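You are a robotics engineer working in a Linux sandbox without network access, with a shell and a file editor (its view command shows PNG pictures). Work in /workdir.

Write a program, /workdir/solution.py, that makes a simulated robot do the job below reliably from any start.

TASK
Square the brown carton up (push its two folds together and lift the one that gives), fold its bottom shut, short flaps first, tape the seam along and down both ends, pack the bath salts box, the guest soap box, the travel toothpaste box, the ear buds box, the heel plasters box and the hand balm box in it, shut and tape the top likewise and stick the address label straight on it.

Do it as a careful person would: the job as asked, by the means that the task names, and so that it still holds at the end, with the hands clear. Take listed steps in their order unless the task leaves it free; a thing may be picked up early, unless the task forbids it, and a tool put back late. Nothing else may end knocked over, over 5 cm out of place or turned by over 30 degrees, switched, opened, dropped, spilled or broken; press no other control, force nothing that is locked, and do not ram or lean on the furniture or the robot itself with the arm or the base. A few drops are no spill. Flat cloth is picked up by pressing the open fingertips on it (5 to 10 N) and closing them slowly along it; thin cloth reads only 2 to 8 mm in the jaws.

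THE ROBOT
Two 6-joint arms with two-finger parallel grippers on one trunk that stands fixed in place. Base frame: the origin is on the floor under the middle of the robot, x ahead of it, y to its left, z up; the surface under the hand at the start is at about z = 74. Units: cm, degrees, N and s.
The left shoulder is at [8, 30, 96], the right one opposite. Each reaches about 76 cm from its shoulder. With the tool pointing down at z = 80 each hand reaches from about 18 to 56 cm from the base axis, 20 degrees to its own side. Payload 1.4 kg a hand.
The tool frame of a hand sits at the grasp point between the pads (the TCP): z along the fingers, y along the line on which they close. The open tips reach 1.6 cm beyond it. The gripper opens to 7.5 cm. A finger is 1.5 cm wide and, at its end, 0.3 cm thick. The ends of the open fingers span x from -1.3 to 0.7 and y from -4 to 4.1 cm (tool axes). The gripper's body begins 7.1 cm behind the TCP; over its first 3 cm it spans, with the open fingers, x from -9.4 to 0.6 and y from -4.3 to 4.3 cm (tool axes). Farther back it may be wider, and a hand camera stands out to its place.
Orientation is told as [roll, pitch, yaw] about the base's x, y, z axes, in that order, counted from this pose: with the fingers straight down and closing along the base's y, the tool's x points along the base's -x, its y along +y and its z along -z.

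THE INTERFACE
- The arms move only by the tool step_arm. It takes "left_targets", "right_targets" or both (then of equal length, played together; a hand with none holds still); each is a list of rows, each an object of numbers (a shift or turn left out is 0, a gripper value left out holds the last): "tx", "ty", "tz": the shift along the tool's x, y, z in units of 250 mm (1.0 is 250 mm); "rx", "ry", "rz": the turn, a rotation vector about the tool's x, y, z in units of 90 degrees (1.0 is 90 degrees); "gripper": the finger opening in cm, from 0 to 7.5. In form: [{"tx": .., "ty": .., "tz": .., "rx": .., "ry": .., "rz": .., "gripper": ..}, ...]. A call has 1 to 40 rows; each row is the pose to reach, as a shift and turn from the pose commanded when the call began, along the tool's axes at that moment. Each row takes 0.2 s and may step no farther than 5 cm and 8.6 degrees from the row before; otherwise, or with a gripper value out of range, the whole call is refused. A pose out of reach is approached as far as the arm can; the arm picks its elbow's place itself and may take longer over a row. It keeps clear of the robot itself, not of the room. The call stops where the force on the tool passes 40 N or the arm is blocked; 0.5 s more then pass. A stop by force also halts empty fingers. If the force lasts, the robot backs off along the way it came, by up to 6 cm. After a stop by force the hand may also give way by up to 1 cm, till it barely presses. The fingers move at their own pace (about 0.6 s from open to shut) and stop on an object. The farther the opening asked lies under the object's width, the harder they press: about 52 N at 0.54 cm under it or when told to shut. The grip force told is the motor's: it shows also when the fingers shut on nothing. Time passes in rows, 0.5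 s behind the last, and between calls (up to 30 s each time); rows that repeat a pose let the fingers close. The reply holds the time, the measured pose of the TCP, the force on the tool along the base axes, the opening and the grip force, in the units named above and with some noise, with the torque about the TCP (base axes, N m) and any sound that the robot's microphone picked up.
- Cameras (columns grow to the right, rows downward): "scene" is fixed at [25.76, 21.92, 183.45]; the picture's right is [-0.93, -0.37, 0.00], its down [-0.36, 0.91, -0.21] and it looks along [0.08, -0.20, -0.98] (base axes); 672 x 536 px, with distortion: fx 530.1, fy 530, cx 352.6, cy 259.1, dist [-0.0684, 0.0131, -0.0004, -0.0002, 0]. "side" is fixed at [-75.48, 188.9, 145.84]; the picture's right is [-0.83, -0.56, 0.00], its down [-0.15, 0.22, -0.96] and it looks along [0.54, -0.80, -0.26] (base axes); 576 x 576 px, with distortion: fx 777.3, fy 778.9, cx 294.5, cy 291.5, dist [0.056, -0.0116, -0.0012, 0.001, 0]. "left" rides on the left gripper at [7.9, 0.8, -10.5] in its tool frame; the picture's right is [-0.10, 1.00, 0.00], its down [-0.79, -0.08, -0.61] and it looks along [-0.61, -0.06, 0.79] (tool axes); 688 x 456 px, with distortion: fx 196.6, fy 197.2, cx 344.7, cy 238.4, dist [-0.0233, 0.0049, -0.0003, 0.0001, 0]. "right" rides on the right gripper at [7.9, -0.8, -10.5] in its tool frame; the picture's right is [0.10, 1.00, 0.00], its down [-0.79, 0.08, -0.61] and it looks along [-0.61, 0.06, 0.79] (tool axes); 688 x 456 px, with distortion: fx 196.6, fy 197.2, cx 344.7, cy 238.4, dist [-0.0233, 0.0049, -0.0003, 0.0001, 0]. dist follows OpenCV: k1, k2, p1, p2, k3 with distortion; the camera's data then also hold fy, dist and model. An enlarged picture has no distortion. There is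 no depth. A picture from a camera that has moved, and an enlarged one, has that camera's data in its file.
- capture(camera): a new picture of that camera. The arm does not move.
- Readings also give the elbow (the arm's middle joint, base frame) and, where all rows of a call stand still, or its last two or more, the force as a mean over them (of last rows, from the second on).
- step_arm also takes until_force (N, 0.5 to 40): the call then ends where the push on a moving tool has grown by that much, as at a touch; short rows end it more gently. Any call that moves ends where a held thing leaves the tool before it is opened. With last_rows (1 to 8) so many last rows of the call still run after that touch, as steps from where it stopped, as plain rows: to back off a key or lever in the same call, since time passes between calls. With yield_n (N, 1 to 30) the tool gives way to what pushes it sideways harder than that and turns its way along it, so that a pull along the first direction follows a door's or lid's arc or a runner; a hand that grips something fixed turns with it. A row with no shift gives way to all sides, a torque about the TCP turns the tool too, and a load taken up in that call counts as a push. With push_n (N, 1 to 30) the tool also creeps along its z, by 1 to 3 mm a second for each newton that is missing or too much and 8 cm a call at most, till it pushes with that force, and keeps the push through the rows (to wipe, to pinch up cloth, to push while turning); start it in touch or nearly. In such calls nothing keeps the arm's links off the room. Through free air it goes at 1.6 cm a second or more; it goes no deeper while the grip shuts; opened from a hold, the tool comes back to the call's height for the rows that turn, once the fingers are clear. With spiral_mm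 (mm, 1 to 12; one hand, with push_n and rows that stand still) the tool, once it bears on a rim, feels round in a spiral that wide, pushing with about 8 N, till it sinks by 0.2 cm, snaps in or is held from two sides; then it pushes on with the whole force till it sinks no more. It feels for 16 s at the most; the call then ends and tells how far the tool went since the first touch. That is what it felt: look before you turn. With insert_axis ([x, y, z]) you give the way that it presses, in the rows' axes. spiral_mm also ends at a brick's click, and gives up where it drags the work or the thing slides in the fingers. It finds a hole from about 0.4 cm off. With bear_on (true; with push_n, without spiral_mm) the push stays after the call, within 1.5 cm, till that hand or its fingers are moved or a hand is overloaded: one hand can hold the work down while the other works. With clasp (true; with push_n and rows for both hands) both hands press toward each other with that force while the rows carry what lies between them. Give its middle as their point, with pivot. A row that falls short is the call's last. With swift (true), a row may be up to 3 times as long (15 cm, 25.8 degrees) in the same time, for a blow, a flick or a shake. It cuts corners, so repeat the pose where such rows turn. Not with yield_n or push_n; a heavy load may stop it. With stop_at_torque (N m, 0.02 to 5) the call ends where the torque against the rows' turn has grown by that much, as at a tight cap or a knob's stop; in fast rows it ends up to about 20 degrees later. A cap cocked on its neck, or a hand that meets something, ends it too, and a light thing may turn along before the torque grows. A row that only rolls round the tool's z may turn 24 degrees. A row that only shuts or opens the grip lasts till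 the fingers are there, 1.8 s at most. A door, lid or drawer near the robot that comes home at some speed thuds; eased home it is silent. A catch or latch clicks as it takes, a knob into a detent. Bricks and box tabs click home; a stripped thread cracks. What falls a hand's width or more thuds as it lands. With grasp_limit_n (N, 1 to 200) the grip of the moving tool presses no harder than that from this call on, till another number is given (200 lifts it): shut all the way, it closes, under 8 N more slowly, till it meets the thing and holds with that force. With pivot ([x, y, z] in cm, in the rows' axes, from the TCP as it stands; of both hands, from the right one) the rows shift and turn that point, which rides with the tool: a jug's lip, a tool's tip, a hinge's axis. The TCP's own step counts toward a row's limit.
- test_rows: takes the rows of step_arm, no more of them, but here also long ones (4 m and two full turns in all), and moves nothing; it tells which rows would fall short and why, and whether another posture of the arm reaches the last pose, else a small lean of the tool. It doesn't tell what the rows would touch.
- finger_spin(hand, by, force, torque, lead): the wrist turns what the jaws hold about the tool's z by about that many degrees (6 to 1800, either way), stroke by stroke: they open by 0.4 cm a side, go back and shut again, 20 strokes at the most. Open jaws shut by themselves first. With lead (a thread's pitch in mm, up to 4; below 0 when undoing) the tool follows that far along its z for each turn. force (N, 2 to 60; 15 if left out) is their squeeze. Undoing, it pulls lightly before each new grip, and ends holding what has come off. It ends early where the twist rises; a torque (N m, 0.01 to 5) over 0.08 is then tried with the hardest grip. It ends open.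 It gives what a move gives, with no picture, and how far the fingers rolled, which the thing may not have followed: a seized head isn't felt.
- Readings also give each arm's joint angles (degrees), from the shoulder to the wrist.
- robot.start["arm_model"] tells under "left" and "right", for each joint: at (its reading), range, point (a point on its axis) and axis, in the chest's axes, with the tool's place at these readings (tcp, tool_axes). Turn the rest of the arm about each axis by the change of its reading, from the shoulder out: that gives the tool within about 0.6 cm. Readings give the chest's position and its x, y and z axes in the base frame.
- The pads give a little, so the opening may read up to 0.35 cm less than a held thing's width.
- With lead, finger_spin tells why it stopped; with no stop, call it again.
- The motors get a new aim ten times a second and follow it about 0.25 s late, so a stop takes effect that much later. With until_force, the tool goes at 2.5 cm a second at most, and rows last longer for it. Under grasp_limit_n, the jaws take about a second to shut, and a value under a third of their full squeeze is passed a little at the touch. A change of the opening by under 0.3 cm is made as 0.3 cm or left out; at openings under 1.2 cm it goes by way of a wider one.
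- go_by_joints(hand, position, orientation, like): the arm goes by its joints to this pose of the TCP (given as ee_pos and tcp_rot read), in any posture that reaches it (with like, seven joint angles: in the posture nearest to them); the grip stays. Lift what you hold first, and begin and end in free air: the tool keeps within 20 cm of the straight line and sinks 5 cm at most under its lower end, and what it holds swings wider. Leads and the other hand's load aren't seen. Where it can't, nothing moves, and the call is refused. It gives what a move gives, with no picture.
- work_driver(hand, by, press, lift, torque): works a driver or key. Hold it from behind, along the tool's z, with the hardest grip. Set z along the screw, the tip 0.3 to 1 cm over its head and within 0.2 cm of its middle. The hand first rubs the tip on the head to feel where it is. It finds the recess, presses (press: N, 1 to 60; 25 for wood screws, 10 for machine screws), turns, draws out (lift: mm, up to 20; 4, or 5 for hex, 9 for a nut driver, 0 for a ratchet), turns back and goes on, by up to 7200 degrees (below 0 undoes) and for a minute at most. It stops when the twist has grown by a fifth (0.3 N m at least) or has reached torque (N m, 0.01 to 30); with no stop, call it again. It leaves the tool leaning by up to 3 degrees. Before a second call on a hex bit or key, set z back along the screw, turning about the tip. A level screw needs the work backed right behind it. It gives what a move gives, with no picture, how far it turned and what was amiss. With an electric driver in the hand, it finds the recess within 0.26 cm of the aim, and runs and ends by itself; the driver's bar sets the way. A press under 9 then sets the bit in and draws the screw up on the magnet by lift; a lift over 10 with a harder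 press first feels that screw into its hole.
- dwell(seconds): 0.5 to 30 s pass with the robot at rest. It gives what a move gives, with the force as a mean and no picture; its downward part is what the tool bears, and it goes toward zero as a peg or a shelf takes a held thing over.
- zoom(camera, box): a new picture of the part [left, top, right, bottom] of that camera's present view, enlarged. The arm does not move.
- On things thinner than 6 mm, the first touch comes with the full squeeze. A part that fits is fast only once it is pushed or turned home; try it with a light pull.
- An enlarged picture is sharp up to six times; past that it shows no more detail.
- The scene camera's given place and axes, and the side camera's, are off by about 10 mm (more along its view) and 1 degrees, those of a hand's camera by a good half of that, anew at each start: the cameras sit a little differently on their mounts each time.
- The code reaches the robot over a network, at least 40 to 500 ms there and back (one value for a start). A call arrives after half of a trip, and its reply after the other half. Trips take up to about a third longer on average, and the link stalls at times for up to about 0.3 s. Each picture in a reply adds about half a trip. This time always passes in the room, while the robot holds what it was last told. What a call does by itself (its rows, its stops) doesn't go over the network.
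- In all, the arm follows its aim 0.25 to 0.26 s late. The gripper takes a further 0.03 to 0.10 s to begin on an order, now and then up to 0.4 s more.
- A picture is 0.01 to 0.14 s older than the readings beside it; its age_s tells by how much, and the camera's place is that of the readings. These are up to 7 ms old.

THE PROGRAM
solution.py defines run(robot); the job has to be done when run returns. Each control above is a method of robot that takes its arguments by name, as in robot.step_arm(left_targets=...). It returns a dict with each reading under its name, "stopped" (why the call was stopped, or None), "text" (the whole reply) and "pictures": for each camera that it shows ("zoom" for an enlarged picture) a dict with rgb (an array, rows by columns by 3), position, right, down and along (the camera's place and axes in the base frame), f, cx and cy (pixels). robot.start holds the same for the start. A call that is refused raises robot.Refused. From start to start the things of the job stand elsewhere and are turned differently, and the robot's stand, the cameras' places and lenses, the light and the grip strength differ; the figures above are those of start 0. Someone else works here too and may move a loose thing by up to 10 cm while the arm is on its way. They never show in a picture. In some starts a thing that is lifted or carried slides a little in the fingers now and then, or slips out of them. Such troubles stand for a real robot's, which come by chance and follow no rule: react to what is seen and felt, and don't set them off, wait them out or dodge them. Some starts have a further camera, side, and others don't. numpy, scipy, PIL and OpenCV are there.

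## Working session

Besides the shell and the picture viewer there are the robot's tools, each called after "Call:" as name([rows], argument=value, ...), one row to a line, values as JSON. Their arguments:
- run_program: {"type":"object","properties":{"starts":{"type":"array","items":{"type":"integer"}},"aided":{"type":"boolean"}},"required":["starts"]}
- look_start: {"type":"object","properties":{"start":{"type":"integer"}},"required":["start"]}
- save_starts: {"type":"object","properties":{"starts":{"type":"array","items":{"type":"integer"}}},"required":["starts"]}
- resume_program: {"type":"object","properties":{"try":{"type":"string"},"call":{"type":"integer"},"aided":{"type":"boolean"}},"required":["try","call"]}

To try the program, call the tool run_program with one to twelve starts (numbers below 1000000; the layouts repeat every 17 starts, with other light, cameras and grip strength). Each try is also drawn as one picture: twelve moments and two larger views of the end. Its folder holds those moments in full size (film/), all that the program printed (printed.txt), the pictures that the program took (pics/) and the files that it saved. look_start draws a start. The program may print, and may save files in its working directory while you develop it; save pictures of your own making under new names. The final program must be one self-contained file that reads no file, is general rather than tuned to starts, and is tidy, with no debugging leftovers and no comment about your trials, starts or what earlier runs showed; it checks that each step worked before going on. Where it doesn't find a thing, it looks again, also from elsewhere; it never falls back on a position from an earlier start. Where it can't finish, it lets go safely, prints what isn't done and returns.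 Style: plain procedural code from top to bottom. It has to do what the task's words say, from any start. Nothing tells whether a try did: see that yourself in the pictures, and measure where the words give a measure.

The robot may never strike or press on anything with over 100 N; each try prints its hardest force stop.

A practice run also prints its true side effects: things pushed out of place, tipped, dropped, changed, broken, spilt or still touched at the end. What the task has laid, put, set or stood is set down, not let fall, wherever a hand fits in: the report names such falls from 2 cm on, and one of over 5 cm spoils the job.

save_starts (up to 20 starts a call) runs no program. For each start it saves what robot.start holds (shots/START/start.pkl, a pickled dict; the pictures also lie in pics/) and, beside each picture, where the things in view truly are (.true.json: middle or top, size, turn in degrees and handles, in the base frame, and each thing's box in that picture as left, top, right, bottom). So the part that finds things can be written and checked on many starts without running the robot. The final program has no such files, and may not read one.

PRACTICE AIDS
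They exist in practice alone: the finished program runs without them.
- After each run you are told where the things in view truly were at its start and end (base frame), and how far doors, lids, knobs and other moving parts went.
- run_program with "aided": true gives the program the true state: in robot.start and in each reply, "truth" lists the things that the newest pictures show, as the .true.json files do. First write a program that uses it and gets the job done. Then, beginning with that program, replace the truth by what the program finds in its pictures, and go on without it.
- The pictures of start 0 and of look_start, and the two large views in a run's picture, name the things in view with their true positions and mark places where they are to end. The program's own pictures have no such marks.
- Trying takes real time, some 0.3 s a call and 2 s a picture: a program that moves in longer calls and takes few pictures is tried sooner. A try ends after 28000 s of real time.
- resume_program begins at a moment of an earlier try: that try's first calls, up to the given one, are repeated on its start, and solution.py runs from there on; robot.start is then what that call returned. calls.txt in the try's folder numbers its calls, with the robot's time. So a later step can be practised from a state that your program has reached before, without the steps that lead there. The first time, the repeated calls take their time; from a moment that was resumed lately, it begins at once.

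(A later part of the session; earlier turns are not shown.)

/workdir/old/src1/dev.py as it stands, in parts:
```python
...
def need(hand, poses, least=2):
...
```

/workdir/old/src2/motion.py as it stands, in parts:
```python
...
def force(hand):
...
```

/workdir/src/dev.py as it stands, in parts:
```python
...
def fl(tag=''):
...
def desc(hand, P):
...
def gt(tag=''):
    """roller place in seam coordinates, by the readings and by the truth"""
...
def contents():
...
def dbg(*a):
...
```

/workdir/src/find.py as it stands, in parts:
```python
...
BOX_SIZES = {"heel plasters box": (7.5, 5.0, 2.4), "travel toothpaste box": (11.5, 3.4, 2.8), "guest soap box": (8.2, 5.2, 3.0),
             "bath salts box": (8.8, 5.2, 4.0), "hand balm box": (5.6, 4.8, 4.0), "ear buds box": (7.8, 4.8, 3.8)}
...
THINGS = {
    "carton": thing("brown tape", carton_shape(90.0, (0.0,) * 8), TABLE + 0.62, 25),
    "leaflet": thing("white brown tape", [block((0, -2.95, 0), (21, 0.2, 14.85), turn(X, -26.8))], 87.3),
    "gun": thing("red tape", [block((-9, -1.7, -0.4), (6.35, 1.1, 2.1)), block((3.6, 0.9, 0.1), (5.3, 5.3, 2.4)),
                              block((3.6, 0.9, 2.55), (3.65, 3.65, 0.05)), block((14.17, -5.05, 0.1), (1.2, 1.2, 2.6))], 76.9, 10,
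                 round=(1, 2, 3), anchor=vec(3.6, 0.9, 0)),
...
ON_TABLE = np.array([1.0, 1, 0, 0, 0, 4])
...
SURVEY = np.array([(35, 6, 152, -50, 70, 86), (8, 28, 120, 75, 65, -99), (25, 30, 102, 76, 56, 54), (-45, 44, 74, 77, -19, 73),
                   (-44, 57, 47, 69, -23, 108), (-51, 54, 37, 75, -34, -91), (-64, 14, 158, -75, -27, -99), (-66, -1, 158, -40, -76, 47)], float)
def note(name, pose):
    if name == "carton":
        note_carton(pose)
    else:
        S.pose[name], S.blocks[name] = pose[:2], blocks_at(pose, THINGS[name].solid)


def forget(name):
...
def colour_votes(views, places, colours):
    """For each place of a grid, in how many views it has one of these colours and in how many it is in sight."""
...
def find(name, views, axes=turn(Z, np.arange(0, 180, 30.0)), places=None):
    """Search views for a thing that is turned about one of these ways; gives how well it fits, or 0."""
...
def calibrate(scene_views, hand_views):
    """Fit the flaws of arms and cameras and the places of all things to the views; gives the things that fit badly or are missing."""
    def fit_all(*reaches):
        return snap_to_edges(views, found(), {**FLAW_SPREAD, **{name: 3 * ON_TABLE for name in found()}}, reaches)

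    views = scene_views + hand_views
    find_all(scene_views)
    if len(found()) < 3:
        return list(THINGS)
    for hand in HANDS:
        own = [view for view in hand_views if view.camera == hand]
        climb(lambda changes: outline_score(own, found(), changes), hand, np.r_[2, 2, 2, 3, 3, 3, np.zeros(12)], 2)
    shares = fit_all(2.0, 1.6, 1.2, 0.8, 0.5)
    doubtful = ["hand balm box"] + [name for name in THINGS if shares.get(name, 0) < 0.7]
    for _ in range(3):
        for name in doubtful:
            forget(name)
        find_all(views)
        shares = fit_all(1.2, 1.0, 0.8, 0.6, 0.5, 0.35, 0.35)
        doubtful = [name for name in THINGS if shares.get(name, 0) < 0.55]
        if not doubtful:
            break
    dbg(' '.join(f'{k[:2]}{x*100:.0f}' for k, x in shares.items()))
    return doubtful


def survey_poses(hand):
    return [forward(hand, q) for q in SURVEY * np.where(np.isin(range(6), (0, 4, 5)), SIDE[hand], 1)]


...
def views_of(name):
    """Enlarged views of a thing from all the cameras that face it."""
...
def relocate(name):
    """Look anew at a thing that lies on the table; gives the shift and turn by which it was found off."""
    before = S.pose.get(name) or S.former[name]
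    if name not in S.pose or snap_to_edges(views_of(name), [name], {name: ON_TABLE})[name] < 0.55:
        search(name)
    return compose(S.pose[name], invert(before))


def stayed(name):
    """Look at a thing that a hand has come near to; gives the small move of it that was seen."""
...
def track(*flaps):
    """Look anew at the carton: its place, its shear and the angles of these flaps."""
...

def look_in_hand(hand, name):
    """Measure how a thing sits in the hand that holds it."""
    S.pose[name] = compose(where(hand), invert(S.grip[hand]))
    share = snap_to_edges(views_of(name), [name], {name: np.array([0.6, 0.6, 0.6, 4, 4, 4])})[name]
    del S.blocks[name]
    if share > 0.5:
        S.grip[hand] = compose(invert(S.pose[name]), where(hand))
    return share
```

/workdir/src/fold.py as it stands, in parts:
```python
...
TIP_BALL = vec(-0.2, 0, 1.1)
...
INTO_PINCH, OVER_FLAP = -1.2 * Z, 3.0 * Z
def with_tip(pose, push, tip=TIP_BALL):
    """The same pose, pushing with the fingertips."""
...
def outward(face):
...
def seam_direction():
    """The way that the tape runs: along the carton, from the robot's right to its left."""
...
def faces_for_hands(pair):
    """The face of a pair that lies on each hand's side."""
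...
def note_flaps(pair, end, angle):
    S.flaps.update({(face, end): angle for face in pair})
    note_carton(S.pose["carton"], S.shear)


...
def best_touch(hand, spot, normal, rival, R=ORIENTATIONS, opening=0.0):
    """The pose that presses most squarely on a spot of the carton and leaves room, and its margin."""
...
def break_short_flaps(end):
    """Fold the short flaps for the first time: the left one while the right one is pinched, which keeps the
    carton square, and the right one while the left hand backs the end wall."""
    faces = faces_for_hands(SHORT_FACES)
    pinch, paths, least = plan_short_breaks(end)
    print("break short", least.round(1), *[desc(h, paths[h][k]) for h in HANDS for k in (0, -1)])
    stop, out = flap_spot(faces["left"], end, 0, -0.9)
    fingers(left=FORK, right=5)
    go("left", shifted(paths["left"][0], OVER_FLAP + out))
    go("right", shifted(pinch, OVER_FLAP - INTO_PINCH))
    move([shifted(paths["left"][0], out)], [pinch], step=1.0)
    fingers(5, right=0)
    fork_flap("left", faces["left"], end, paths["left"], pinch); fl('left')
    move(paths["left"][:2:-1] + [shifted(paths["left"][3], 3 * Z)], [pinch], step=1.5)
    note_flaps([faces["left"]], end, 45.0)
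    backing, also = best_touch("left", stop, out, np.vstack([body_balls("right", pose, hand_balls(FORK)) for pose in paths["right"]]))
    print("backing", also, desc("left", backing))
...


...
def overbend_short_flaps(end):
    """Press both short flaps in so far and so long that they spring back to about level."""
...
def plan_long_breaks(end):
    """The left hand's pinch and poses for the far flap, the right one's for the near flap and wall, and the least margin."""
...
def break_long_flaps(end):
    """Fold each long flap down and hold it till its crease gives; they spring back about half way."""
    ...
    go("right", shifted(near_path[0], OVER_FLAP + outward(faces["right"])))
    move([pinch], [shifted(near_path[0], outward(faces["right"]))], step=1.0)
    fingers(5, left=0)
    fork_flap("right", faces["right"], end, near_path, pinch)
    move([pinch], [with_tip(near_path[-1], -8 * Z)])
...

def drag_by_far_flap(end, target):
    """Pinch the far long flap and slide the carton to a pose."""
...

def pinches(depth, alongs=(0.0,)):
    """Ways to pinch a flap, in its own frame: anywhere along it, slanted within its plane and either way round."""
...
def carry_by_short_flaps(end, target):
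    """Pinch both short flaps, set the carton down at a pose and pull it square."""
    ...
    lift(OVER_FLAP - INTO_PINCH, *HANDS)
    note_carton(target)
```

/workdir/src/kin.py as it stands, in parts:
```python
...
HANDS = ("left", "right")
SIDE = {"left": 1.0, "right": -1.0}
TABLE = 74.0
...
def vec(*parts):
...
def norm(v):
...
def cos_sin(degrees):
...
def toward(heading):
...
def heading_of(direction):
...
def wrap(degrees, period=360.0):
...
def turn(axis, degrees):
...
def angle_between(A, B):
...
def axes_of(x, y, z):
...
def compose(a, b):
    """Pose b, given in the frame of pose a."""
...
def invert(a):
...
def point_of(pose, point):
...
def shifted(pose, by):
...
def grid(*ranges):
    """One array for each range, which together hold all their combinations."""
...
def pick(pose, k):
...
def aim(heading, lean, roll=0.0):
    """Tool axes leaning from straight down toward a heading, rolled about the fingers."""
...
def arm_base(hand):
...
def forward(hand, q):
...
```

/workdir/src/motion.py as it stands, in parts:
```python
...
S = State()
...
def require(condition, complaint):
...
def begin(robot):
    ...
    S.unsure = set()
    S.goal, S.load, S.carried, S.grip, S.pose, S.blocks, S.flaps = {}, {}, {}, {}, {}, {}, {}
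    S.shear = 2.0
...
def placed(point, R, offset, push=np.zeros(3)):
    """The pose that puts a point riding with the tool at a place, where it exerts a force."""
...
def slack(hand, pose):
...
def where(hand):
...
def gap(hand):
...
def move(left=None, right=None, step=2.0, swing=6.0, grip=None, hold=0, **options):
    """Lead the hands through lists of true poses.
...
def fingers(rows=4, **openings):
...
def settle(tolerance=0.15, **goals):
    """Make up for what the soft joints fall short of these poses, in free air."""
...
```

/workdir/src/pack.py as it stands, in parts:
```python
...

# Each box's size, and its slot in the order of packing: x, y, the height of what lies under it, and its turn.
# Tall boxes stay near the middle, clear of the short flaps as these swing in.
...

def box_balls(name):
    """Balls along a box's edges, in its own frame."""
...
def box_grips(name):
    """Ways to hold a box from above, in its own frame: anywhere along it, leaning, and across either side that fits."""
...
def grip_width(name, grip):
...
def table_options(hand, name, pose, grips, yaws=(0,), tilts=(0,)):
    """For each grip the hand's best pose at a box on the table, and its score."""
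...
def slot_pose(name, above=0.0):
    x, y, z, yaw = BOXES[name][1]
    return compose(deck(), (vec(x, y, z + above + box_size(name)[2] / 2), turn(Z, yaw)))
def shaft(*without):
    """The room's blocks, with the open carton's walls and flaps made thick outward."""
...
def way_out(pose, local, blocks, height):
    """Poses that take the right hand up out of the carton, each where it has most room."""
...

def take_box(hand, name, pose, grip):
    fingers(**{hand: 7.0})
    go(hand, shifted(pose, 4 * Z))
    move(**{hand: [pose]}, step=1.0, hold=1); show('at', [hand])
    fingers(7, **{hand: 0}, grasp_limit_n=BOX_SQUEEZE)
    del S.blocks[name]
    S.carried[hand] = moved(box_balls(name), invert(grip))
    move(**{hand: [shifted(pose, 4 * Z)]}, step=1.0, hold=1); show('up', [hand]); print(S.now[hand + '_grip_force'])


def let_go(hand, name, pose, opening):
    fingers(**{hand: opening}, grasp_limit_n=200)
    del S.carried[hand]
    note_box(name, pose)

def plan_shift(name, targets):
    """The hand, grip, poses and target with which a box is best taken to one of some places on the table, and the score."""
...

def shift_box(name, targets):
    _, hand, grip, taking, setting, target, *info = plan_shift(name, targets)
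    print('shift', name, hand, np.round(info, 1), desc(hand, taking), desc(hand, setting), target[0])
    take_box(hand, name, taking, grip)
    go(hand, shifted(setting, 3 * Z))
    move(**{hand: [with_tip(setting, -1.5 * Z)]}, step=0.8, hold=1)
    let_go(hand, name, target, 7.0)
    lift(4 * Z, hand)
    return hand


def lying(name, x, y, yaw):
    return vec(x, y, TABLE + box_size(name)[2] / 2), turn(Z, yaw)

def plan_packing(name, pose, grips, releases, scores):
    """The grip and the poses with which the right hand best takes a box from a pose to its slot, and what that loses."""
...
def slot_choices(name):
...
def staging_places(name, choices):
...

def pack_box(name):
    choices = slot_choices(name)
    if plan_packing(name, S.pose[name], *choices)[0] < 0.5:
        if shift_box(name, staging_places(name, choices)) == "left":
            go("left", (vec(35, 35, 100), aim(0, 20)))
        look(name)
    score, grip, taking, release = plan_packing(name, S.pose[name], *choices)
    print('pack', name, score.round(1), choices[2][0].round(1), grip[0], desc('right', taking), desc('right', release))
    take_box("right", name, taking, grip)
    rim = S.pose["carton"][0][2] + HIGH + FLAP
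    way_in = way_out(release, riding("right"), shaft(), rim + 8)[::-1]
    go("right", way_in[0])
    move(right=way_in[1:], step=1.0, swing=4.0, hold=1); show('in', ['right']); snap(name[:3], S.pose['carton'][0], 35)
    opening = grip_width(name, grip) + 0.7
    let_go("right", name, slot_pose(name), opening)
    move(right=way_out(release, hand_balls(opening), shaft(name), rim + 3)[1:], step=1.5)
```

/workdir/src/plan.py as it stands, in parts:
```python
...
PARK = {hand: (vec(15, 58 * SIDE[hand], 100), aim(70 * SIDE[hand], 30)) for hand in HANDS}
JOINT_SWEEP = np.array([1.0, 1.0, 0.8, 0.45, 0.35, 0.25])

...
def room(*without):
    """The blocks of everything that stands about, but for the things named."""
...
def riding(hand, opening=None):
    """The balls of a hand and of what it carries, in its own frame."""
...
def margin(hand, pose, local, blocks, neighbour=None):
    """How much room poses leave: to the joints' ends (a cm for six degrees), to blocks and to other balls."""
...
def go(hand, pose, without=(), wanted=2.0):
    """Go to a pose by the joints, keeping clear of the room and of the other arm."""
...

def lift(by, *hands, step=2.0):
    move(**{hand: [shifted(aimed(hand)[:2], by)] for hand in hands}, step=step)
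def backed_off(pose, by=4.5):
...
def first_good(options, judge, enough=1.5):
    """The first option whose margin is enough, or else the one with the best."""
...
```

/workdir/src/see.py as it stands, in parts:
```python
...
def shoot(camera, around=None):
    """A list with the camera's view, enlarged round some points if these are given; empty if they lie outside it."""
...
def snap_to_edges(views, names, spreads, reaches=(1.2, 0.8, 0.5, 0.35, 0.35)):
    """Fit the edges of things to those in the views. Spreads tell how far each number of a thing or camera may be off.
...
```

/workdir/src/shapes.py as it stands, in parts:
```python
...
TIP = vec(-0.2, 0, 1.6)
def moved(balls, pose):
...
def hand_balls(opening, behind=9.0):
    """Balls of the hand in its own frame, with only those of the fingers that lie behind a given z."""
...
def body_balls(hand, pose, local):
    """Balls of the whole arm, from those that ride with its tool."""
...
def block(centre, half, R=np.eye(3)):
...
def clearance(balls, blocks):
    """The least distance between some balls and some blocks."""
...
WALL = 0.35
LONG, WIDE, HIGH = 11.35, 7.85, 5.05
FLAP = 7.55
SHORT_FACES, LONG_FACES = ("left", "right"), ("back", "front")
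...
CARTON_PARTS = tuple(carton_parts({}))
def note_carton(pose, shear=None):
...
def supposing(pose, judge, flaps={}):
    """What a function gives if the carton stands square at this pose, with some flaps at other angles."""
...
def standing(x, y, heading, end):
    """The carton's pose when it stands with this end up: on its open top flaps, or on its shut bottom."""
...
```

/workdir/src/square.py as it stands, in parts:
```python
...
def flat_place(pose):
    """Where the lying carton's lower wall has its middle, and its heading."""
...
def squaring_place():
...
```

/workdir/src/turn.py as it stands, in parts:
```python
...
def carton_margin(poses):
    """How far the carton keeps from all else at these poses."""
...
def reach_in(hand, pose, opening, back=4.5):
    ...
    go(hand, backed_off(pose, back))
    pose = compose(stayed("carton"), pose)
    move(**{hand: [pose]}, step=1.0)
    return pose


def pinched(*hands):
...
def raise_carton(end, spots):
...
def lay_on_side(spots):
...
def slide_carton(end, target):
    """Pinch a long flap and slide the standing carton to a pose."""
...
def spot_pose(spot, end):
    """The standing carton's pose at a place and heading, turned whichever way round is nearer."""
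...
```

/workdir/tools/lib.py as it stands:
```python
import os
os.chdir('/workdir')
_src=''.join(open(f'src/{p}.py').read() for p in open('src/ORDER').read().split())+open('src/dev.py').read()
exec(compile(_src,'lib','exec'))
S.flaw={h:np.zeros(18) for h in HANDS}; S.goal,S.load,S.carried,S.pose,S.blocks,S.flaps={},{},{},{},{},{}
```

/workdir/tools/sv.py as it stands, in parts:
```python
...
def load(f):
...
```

```bash
cd /workdir && python3 - <<'E'
s=open('src/find.py').read()
s=s.replace('''def survey_poses(hand):
    return [forward(hand, q) for q in SURVEY * np.where(np.isin(range(6), (0, 4, 5)), SIDE[hand], 1)]
''','''def survey_poses(hand):
    return [posture(hand, q) for q in SURVEY]
''')
s=s.replace('''    if name not in S.pose or snap_to_edges(views_of(name), [name], {name: ON_TABLE})[name] < 0.55:
''','''    if name == "carton":
        track()
    elif name not in S.pose or snap_to_edges(views_of(name), [name], {name: ON_TABLE})[name] < 0.55:
''')
open('src/find.py','w').write(s)
s=open('src/plan.py').read()
s=s.replace('''def lift(by''','''def posture(hand, q):
    """A hand's pose at joint angles that are told for the left arm."""
    return forward(hand, q * np.where(np.isin(range(6), (0, 4, 5)), SIDE[hand], 1))


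def stand_by(*hands):
    """Wait beside the work, with the hand's camera on it."""
    for hand in hands:
        go(hand, posture(hand, WATCH))


def lift(by''')
s=s.replace("JOINT_SWEEP =","WATCH = np.array([40.0, 10, 112, 70, 47, -87])\nJOINT_SWEEP =")
open('src/plan.py','w').write(s)

s=open('src/fold.py').read()
s=re.sub(r'^    print\(','    dbg(',s,flags=re.M) if (re:=__import__('re')) else s
s=re.sub(r"; fl\((['\"]\w+['\"])\)",r"\n    dbg(fl(\1))",s)
a=s.index('def drag_by_far_flap'); b=s.index('def pinches')
s=s[:a]+s[b:]
s=s.replace("    note_carton(S.pose[\"carton\"], S.shear)\n","    note_carton(S.pose[\"carton\"])\n")
s=s.replace('''    go("right", shifted(pinch, OVER_FLAP - INTO_PINCH))
    move([shifted(paths["left"][0], out)], [pinch], step=1.0)
    fingers(5, right=0)
''','''    go("right", shifted(pinch, OVER_FLAP - INTO_PINCH))
    stayed("carton")
    move([shifted(paths["left"][0], out)], [pinch], step=1.0)
    fingers(5, right=0)
    pinched("right")
''')
s=s.replace('''    move([pinch], [shifted(near_path[0], outward(faces["right"]))], step=1.0)
    fingers(5, left=0)
''','''    stayed("carton")
    move([pinch], [shifted(near_path[0], outward(faces["right"]))], step=1.0)
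    fingers(5, left=0)
    pinched("left")
''')
s=s.replace('''    for hand in HANDS:
        go(hand, shifted(paths[hand][0], OVER_FLAP - INTO_PINCH))
    fingers(left=5, right=5)
    move(**{hand: paths[hand][:1] for hand in HANDS}, step=1.0)
    fingers(5, left=0, right=0)
''','''        dbg('carry', hand, margins[k])
    fingers(left=5, right=5)
    for hand in HANDS:
        go(hand, shifted(paths[hand][0], OVER_FLAP - INTO_PINCH))
    stayed("carton")
    move(**{hand: paths[hand][:1] for hand in HANDS}, step=1.0)
    fingers(5, left=0, right=0)
    pinched(*HANDS)
''')
s=s.replace("    note_carton(target)\n","    note_carton(target, 90.0)\n")
s+='''

def angles_of(pair, end):
    return np.array([S.flaps.get((face, end), 0.0) for face in pair])


def look_at_flaps(pair, end):
    stand_by(*HANDS)
    track(*[(face, end) for face in pair])
    return angles_of(pair, end)


def fold_short_flaps(end):
    if angles_of(SHORT_FACES, end).min() < 25:
        break_short_flaps(end)
        look_at_flaps(SHORT_FACES, end)
    overbend_short_flaps(end)
    require(look_at_flaps(SHORT_FACES, end).min() > 72, "the short flaps do not stay down")
'''
open('src/fold.py','w').write(s)
E
cat > src/tape.py <<'E'


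# ---------------------------------------------------------------- the tape gun

# The gun's frame: x from the handle to the roll, y to the blade's side, z up as it lies.
ROLLER, ROLL, ROLLER_RADIUS = vec(14.17, -5.05, 0), vec(3.6, 0.9, 0), 1.2
GUN_WEIGHT, GUN_CENTRE = 4.3, vec(3, -0.5, 0)
GUN_BALLS = np.array([(*(ROLL + 3.4 * toward(a) + z * Z), 2.0) for a in range(0, 360, 40) for z in (-1, 1)]
                     + [(x, -1.7, -0.6, 1.6) for x in (-14, -11.5, -9, -6.5, -4)]
                     + [(*(ROLLER + z * Z), ROLLER_RADIUS) for z in (-1.6, 0, 1.6)] + [(11.5, -3.2, -2, 1.2), (9.5, -2.2, -2, 1.6)])
# The wrist can take the gun as it is found only one way round, and can tape with it only the other way round.
PLAIN_GRIP, TAPING_GRIP = (vec(-6, -1.7, -0.6), aim(0, 20)), (vec(-6, -1.7, -0.6), aim(0, 10, 180))
END_WALL, TAIL = LONG + ROLLER_RADIUS, 7.2
# The roller's places along the seam and below the top, and the gun's tilts.
FIRST_WALL = ((-END_WALL - 1.5, 6.0, 10), (-END_WALL, -1, 10))
LAST_WALL = ((9.5, 0, 30), (END_WALL + 1, -1, 58), (END_WALL, TAIL, 55), (END_WALL, TAIL, 35))


def take_gun(grip):
    """Take the gun by its handle and raise it a little."""
    relocate("gun")
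    fingers(right=5.5)
    go("right", backed_off(compose(S.pose["gun"], grip), 6))
    stayed("gun")
    pose = compose(S.pose["gun"], grip)
    move(right=[backed_off(pose, 3), pose], step=1.0, hold=1)
    fingers(5, right=0)
    require(abs(gap("right") - 2.2) < 0.5, "the fingers missed the gun's handle")
    take_up("right", "gun", grip, GUN_BALLS)
    S.load["right"] = GUN_WEIGHT, point_of(invert(grip), GUN_CENTRE)
    lift(2.5 * Z, "right", step=1.0)


def lay_gun(target):
    pose = compose(target, S.grip["right"])
    go("right", shifted(pose, 2.5 * Z))
    move(right=[pose], step=0.6)
    del S.load["right"]
    move(right=[pose], hold=1)
    let_go("right", target, 5.5)
    move(right=[backed_off(pose, 6)])


def turn_gun():
    """Lay the gun down aside, turned so that it can be taken for taping."""
    def judge(pose):
        hands = [backed_off(compose(pose, grip), by) for grip in (PLAIN_GRIP, TAPING_GRIP) for by in (0, 6)]
        balls = moved(GUN_BALLS, pose)
        return min(clearance(balls, room("gun")[1:] + work_area()), (balls[:, 0] - balls[:, 3]).min() - S.near_edge + 4, 69 + balls[:, 1].min(),
                   *(margin("right", hand, hand_balls(5.5), room("gun")[1:]) for hand in hands))

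    places = [(vec(x, y, THINGS["gun"].height), turn(Z, yaw)) for x, y, yaw in zip(*grid(range(34, 56, 3), range(-58, -41, 3), range(35, 86, 10)))]
    target = first_good(sorted(places, key=lambda pose: norm(pose[0] - (42, -54, 77))), judge, 2.0)
    dbg('gun to', target[0], heading_of(target[1][:, 0]))
    take_gun(PLAIN_GRIP)
    lay_gun(target)
    S.gun_place = target


def return_gun():
    take_gun(PLAIN_GRIP)
    lay_gun(S.home)
    stand_by("right")
    relocate("gun")
    require(norm(S.pose["gun"][0] - S.home[0]) < 3 and angle_between(S.pose["gun"][1], S.home[1]) < 15, "the gun is not back")


def gun_axes(travel, tilt):
    """The gun upright over its roller, its handle tilted ahead by an angle."""
    c, s = cos_sin(tilt)
    return axes_of(-s * travel - c * Z, s * Z - c * travel, np.cross(Z, travel))


def roller_spot(along, down):
    """The roller's middle when it lies at a distance along the seam and below its place on top of the carton."""
    return S.pose["carton"][0] + along * seam_direction() + (HIGH + WALL / 2 + ROLLER_RADIUS - down) * Z


def rolling(along, down, tilt, push=np.zeros(3)):
    """The right hand's pose with the gun's roller at a place on the seam, where it exerts a force."""
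    grip = S.grip.get("right", TAPING_GRIP)
    return placed(roller_spot(along, down), gun_axes(seam_direction(), tilt) @ grip[1], point_of(invert(grip), ROLLER), push)


def hand_with_gun():
    return np.vstack([hand_balls(2.2), moved(GUN_BALLS, invert(TAPING_GRIP))])


def straddle():
    """The left hand's pose with a fingertip on each long flap."""
    R = aim(heading_of(-seam_direction()), 50)
    return roller_spot(6, ROLLER_RADIUS - 0.5) - R @ TIP_BALL, R


def plan_hold():
    """The margin and the pose of the left hand as it presses on the carton's top while the gun works on the last wall."""
    rival = np.vstack([body_balls("right", rolling(*stage), hand_with_gun()) for stage in LAST_WALL])
    heading, lean, along = grid(range(-130, -50, 10), (36, 46, 56), (-4, 0, 4))
    R = aim(heading, lean)
    poses = roller_spot(along[:, None], ROLLER_RADIUS - 0.5) + 5 * np.cross(seam_direction(), Z) - R @ TIP_BALL, R
    margins = margin("left", poses, hand_balls(0, 1.0), room(*CARTON_PARTS), rival)
    return margins.max(), pick(poses, margins.argmax())


def seam_spot(end):
    """Where the carton can stand for its long flaps to be folded and taped."""
    def taping():
        least = min(margin("right", rolling(*stage), hand_with_gun(), room(*CARTON_PARTS)) for stage in FIRST_WALL + LAST_WALL)
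        return min(least + 0.3, plan_hold()[0])

    def judge(pose):
        return min(supposing(pose, lambda: min(plan_long_breaks(end)[-1], carton_margin([pose]))),
                   supposing(pose, taping, {(face, end): 90.0 for face in LONG_FACES}))

    return first_good([spot_pose(spot, end) for spot in SEAM_SPOTS], judge)


def hold_flaps_down(end):
    """Press both long flaps shut with the left hand, a finger on each."""
    faces = faces_for_hands(LONG_FACES)
    far, near = FLAP * (1 - cos_sin(angles_of(faces.values(), end))[1])
    require(far + near < 6.0, "the long flaps stand too far open")
    pose, aside = straddle(), (far - near) / 2 * outward(faces["left"])
    fingers(left=7.5)
    go("left", shifted(pose, 7 * Z + aside))
    move([with_tip(shifted(pose, 3.5 * Z + aside), -4 * Z), with_tip(shifted(pose, 1.5 * Z), -10 * Z), with_tip(pose, -20 * Z)], step=0.7)
    note_flaps(LONG_FACES, end, 90.0)


def roll_tape():
    """Roll tape up the first end wall, along the seam and down the last wall, and cut it there."""
    ahead, down, low = 6 * seam_direction(), -6 * Z, FIRST_WALL[0][1]
    go("right", rolling(*FIRST_WALL[0]))
    move(right=[rolling(-END_WALL, low, 10), rolling(-END_WALL, low, 10, ahead)], step=0.6, hold=3)
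    dbg(gt('press'))
    move(right=[rolling(-END_WALL, 2.2, 10, ahead), rolling(-END_WALL, 2.2, 10), rolling(-END_WALL - 0.5, -1, 10), rolling(-10.2, -1, 10),
                rolling(-10.2, 0, 10), rolling(-10.2, 0, 10, down), rolling(1, 0, 10, down)], step=0.6)
    dbg(gt('half'))
    move([straddle(), shifted(straddle(), 3 * Z + 2 * seam_direction())], step=1.0)
    fingers(left=0)
    stand_by("left")
    move(right=[rolling(9.5, 0, 30, down)], step=0.6)
    least, holding = plan_hold()
    dbg('hold', least)
    go("left", shifted(holding, 3 * Z))
    move([holding, with_tip(holding, -22 * Z)], step=0.8)
    move(right=[rolling(9.5, 0, 30), rolling(10, -1, 35), rolling(END_WALL + 1, -1, 58), rolling(END_WALL + 1, 2.4, 58), rolling(END_WALL, 2.4, 58)], step=0.7)
    dbg(gt('wall'))
    move(right=[rolling(END_WALL, 2.4, 58, -ahead)] * 2 + [rolling(END_WALL, TAIL, 55, -ahead)], step=0.5, hold=1)
    dbg(gt('down'))
    move(right=[rolling(END_WALL, TAIL, tilt, -ahead) for tilt in (48, 48, 41, 41, 34, 34, 27, 27)], step=0.5)
    dbg(gt('cut'))
    move(right=[rolling(END_WALL + 1, TAIL, 27), rolling(END_WALL + 4, 5, 27), rolling(END_WALL + 2, -8, 20)], step=1.0)
    move([holding, shifted(holding, 4 * Z)])


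def tape_seam(end):
    take_gun(TAPING_GRIP)
    go("right", rolling(-END_WALL - 1, -8, 10))
    look_in_hand("right")
    track(*[(face, end) for face in LONG_FACES])
    hold_flaps_down(end)
    roll_tape()
    stand_by("left")
    lay_gun(S.gun_place)
    require(look_at_flaps(LONG_FACES, end).min() > 80, "the tape does not hold the flaps")
    note_flaps(SHORT_FACES + LONG_FACES, end, 90.0)
E
python3 - <<'E'
s=open('/workdir/src/find.py').read()
a=s.index('def look_in_hand')
s=s[:a]+'''def take_up(hand, name, grip, balls):
    forget(name)
    S.held[hand], S.grip[hand], S.carried[hand] = name, grip, moved(balls, invert(grip))


def let_go(hand, pose, opening):
    """Open the fingers from the thing that they have set down at this pose."""
    name = S.held.pop(hand)
    del S.grip[hand], S.carried[hand]
    note(name, pose)
    fingers(**{hand: opening}, grasp_limit_n=200)


def look_in_hand(hand):
    """Measure how a thing sits in the hand that holds it."""
    name, before = S.held[hand], S.grip[hand]
    S.pose[name] = compose(where(hand), invert(before))
    if snap_to_edges(views_of(name), [name], {name: np.array([0.6, 0.6, 0.6, 4, 4, 4])})[name] > 0.5:
        take_up(hand, name, compose(invert(S.pose[name]), where(hand)), moved(S.carried[hand], before))
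    forget(name)
'''
open('/workdir/src/find.py','w').write(s)
s=open('/workdir/src/motion.py').read()
s=s.replace("S.goal, S.load, S.carried, S.grip, S.pose, S.blocks, S.flaps = {}, {}, {}, {}, {}, {}, {}","S.goal, S.load, S.held, S.grip, S.carried, S.pose, S.blocks, S.flaps = ({} for _ in range(8))")
open('/workdir/src/motion.py','w').write(s)

s=open('/workdir/src/pack.py').read()
a=s.index('# Each box'); b=s.index('def box_balls')
s=s[:a]+'''# Each box's slot, in the order of packing: x, y, the height of what lies under it, and its turn.
# Tall boxes stay near the middle, clear of the short flaps as these swing in.
SLOTS = {"heel plasters box": (7.0, 3.5, 0.0, 0), "travel toothpaste box": (-4.8, -3.1, 0.0, 0), "guest soap box": (6.5, -2.3, 0.0, 0),
         "bath salts box": (-1.1, 3.5, 0.0, 0), "hand balm box": (-0.7, -4.3, 2.8, 0), "ear buds box": (-0.5, 2.9, 4.0, 90)}
FLOOR, RELEASE_HEIGHT, BOX_SQUEEZE = -4.5, 1.2, 14


def box_size(name):
    return np.array(BOX_SIZES[name])


def box_block(name, pose):
    return block(pose[0], box_size(name) / 2, pose[1])


'''+s[b:]
s=s.replace("BOXES[name][1]","SLOTS[name]")
a=s.index('def take_box'); b=s.index('def plan_shift')
s=s[:a]+'''def take_box(hand, name, pose, grip):
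    fingers(**{hand: 7.0})
    go(hand, shifted(pose, 4 * Z))
    pose = compose(stayed(name), pose)
    move(**{hand: [shifted(pose, 3 * Z), pose]}, step=1.0, hold=1)
    fingers(7, **{hand: 0}, grasp_limit_n=BOX_SQUEEZE)
    dbg('gap', gap(hand), grip_width(name, grip))
    require(abs(gap(hand) - grip_width(name, grip)) < 0.6, f"the fingers missed the {name}")
    take_up(hand, name, grip, box_balls(name))
    lift(4 * Z, hand, step=1.0)


'''+s[b:]
a=s.index('def shift_box'); b=s.index('def lying')
s=s[:a]+'''def shift_box(name, targets):
    _, hand, grip, taking, setting, target, *info = plan_shift(name, targets)
    dbg('shift', name, hand, np.array(info), desc(hand, taking), desc(hand, setting), target[0])
    take_box(hand, name, taking, grip)
    go(hand, shifted(setting, 3 * Z))
    move(**{hand: [with_tip(setting, -1.5 * Z)]}, step=0.8, hold=1)
    let_go(hand, target, 7.0)
    lift(4 * Z, hand)
    stand_by(hand)
    relocate(name)


'''+s[b:]
a=s.index('def pack_box')
s=s[:a]+'''def pack_box(name):
    relocate(name)
    choices = slot_choices(name)
    if plan_packing(name, S.pose[name], *choices)[0] < 0.5:
        shift_box(name, staging_places(name, choices))
    score, grip, taking, release = plan_packing(name, S.pose[name], *choices)
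    dbg('pack', name, score, choices[2][0], grip[0], desc('right', taking), desc('right', release))
    take_box("right", name, taking, grip)
    rim = S.pose["carton"][0][2] + HIGH + FLAP
    way_in = way_out(release, riding("right"), shaft(), rim + 8)[::-1]
    go("right", way_in[0])
    look_in_hand("right")
    move(right=way_in[1:], step=1.0, swing=4.0, hold=1)
    opening = grip_width(name, grip) + 0.7
    let_go("right", slot_pose(name), opening)
    move(right=way_out(release, hand_balls(opening), shaft(name), rim + 3)[1:], step=1.5)
    stand_by("right")
    track()
    dbg(contents())


def work_area():
    """Blocks over the places that the carton, the gun and the hands will need."""
    area = [block((49, -8, TABLE), (17, 19, 6)), block((48, -9, TABLE), (26, 8, 6), turn(Z, -29)),
            block(PACKING_SPOT[0], (15, 12, 6), turn(Z, PACKING_SPOT[1])), block((44, 7, TABLE), (10, 10, 6))]
    start, end = flat_place(S.pose["carton"]), squaring_place()
    for t in (0, 0.5, 1) if S.shear < 55 else ():
        place, heading = start[0] + t * (end[0] - start[0]), start[1] + t * wrap(end[1] - start[1])
        area += [block(place + 7.5 * toward(heading), half, turn(Z, heading)) for half in ((19.5, 13.2, 6), (23.5, 8, 6))]
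    return area


def stays_in_reach(name, pose):
    """Whether a hand can take a box from this pose once the carton stands open for packing."""
    def best():
        return max(table_options(hand, name, pose, box_grips(name), (0, -24, 24), (0, -20, 20))[1].max() for hand in HANDS)

    return supposing(standing(*PACKING_SPOT[0][:2], PACKING_SPOT[1], "top"), best, {(face, "bottom"): 90.0 for face in SHORT_FACES + LONG_FACES}) > 0


def free_places(name):
    """Poses for a box beside the work, where the table is seen to be bare, and what each is worth."""
    view, found = shoot("scene")[0], []
    for x, y in zip(*grid(range(20, 70, 4), range(-60, 61, 4))):
        hand = HANDS[y < 0]
        pose = lying(name, x, y, heading_of(vec(x, y, 0) - arm_base(hand)))
        balls = moved(box_balls(name), pose)
        bare = colour_votes([view], vec(*np.meshgrid(x + np.arange(-4, 5), y + np.arange(-4, 5)), TABLE), "table")[..., 0].mean()
        free = min(clearance(balls, room(name)[1:]) - 2, clearance(balls, work_area()))
        if free > 0.5 and bare > 0.7 and x > S.near_edge + 2:
            found.append((pose, min(free, 3) / 3 - norm(pose[0] - S.pose[name][0]) / 50 - abs(norm(pose[0] - arm_base(hand)) - 48) / 30))
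    return sorted(found, key=lambda one: -one[1])


def clear_away(name):
    """Move a box aside if it lies in the way of the work, or would get out of reach behind it."""
    if clearance(moved(box_balls(name), S.pose[name]), work_area()) < 0 or not stays_in_reach(name, S.pose[name]):
        relocate(name)
        places = free_places(name)
        sides = [[place for place in places if place[0][0][1] * side > 0][:6] for side in SIDE.values()]
        shift_box(name, [place for place in sides[0] + sides[1] if stays_in_reach(name, place[0])])
'''
open('/workdir/src/pack.py','w').write(s)
E
cat > src/label.py <<'E'


# ---------------------------------------------------------------- the address label

LABEL_PINCH, LABEL_OFF_SEAM = -4.0, 3.8
LABEL_BALLS = np.array([(x, y, -0.3 * (y + 4), 1.5) for x in (-2.5, 2.5) for y in (-1.5, 1.5, 4.5)])


def label_place():
    """The label's pose on the shut carton: beside the seam and along it."""
    along = -seam_direction()
    return S.pose["carton"][0] + (HIGH + WALL / 2) * Z + LABEL_OFF_SEAM * np.cross(Z, along), axes_of(np.cross(along, Z), along, Z)


def take_label():
    """Pinch the end of the label that stands out of the feeder, and draw it off."""
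    relocate("label")
    slant, lean, roll = grid(range(-40, 41, 5), (66, 72, 78), (90, -90))
    R = aim(90 + slant, lean, roll)
    grips, pose = (LABEL_PINCH * Y - R @ TIP, R), S.pose["label"]
    stages = [pose, shifted(pose, -11 * pose[1][:, 1] + Z), shifted(label_place(), 1.3 * Z)]
    margins = np.minimum.reduce([slack("left", compose(stage, grips)) / 6 for stage in stages]
                                + [margin("left", compose(stage, grips), hand_balls(3.0, -1.0), room("label")) for stage in stages[:2]])
    k = np.argmax(np.minimum(margins, 1.5) - abs(slant) / 60 + lean / 60)
    grip = pick(grips, k)
    dbg('label', margins[k], slant[k], lean[k], roll[k])
    fingers(left=3.0)
    go("left", shifted(compose(pose, grip), -5 * pose[1][:, 1]))
    stayed("label")
    pose = S.pose["label"]
    move([compose(pose, grip)], step=0.8, hold=1)
    settle(left=compose(pose, grip))
    fingers(6, left=0)
    S.blocks["feeder"] = S.blocks["label"][1:]
    take_up("left", "label", grip, LABEL_BALLS)
    move([compose(shifted(pose, -back * pose[1][:, 1] + up * Z), grip) for back, up in ((3, 0.3), (11, 1), (13, 8))], step=0.6)


def stick_label():
    """Lay the label's free end on the carton, press it on, let go of the other end and wipe it all down."""
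    target = label_place()
    pose = compose(shifted(target, 1.3 * Z), S.grip["left"])
    go("left", shifted(pose, 6 * Z))
    settle(left=shifted(pose, 6 * Z))
    lift(-6 * Z, "left", step=0.6)
    press, least = best_touch("right", point_of(target, vec(0, 2.5, 0.5)), Z, body_balls("left", pose, hand_balls(2)))
    dbg('press', least, desc('right', press))
    fingers(right=0)
    go("right", shifted(press, 4 * Z))
    move(right=[press, with_tip(press, -12 * Z)], step=0.6, hold=2)
    let_go("left", target, 1.6)
    del S.blocks["label"]
    move([shifted(pose, -4 * target[1][:, 1]), shifted(pose, -6 * target[1][:, 1] + 7 * Z)], step=0.8)
    stand_by("left")
    wipe = ((0, -4.8), (2.4, -4.8), (2.4, 4.8), (0, 4.8), (-2.4, 4.8), (-2.4, -4.8))
    spots = [shifted(press, target[1] @ vec(x, y - 2.5, 0)) for x, y in wipe]
    move(right=[with_tip(spot, -8 * Z) for spot in spots] + [spots[-1], shifted(spots[-1], 4 * Z)], step=0.8)
    stand_by("right")
E
cat > src/job.py <<'E'


# ---------------------------------------------------------------- the job

def stand_upside_down():
    track()
    raise_carton("bottom", UPSIDE_DOWN_SPOTS)
    stand_by("left")
    track()


def set_square(end, spot):
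    carry_by_short_flaps(end, spot_pose(spot, end))
    stand_by(*HANDS)
    track()


def fold_long_flaps(end):
    slide_carton(end, seam_spot(end))
    break_long_flaps(end)
    look_at_flaps(LONG_FACES, end)


def lay_down():
    lay_on_side(LYING_SPOTS)
    stand_by("right")
    track()


def stand_upright():
    raise_carton("top", UPRIGHT_SPOTS)
    stand_by("left")
    track()
    slide_carton("top", spot_pose(PACKING_SPOT, "top"))


def put_label_on():
    track()
    take_label()
    stick_label()


def clear_table():
    for name in sorted(SLOTS, key=lambda name: -abs(S.pose[name][0][1] + 7)):
        clear_away(name)


STEPS = [("find the things", survey), ("lay the tape gun ready", turn_gun), ("make room", clear_table), ("square the carton up", square_up),
         ("stand the carton on its top", stand_upside_down), ("set the carton square", set_square, "bottom", UPSIDE_DOWN_SPOTS[0]),
         ("fold the short bottom flaps", fold_short_flaps, "bottom"), ("fold the long bottom flaps", fold_long_flaps, "bottom"),
         ("tape the bottom", tape_seam, "bottom"), ("lay the carton over", lay_down), ("stand the carton upright", stand_upright),
         *((f"pack the {name}", pack_box, name) for name in SLOTS),
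         ("fold the short top flaps", fold_short_flaps, "top"), ("fold the long top flaps", fold_long_flaps, "top"),
         ("tape the top", tape_seam, "top"), ("stick the label on", put_label_on), ("put the tape gun back", return_gun)]
E
echo "kin motion shapes plan see find fold square turn tape pack label job" > src/ORDER; sed -i 's/S.goal,S.load,S.carried,S.pose,S.blocks,S.flaps={},{},{},{},{},{}/S.goal,S.load,S.carried,S.pose,S.blocks,S.flaps,S.held,S.grip=({} for _ in range(8))/' tools/lib.py; ls runs/078_start1/pics | head -8; head -5 runs/078_start1/calls.txt
```

```text
000_left.json
000_left.png
000_right.json
000_right.png
000_scene.json
000_scene.png
000_side.json
000_side.png
1 1.8 s step_arm
2 6.4 s step_arm
3 12.9 s step_arm
4 12.9 s capture
5 18.3 s step_arm
```

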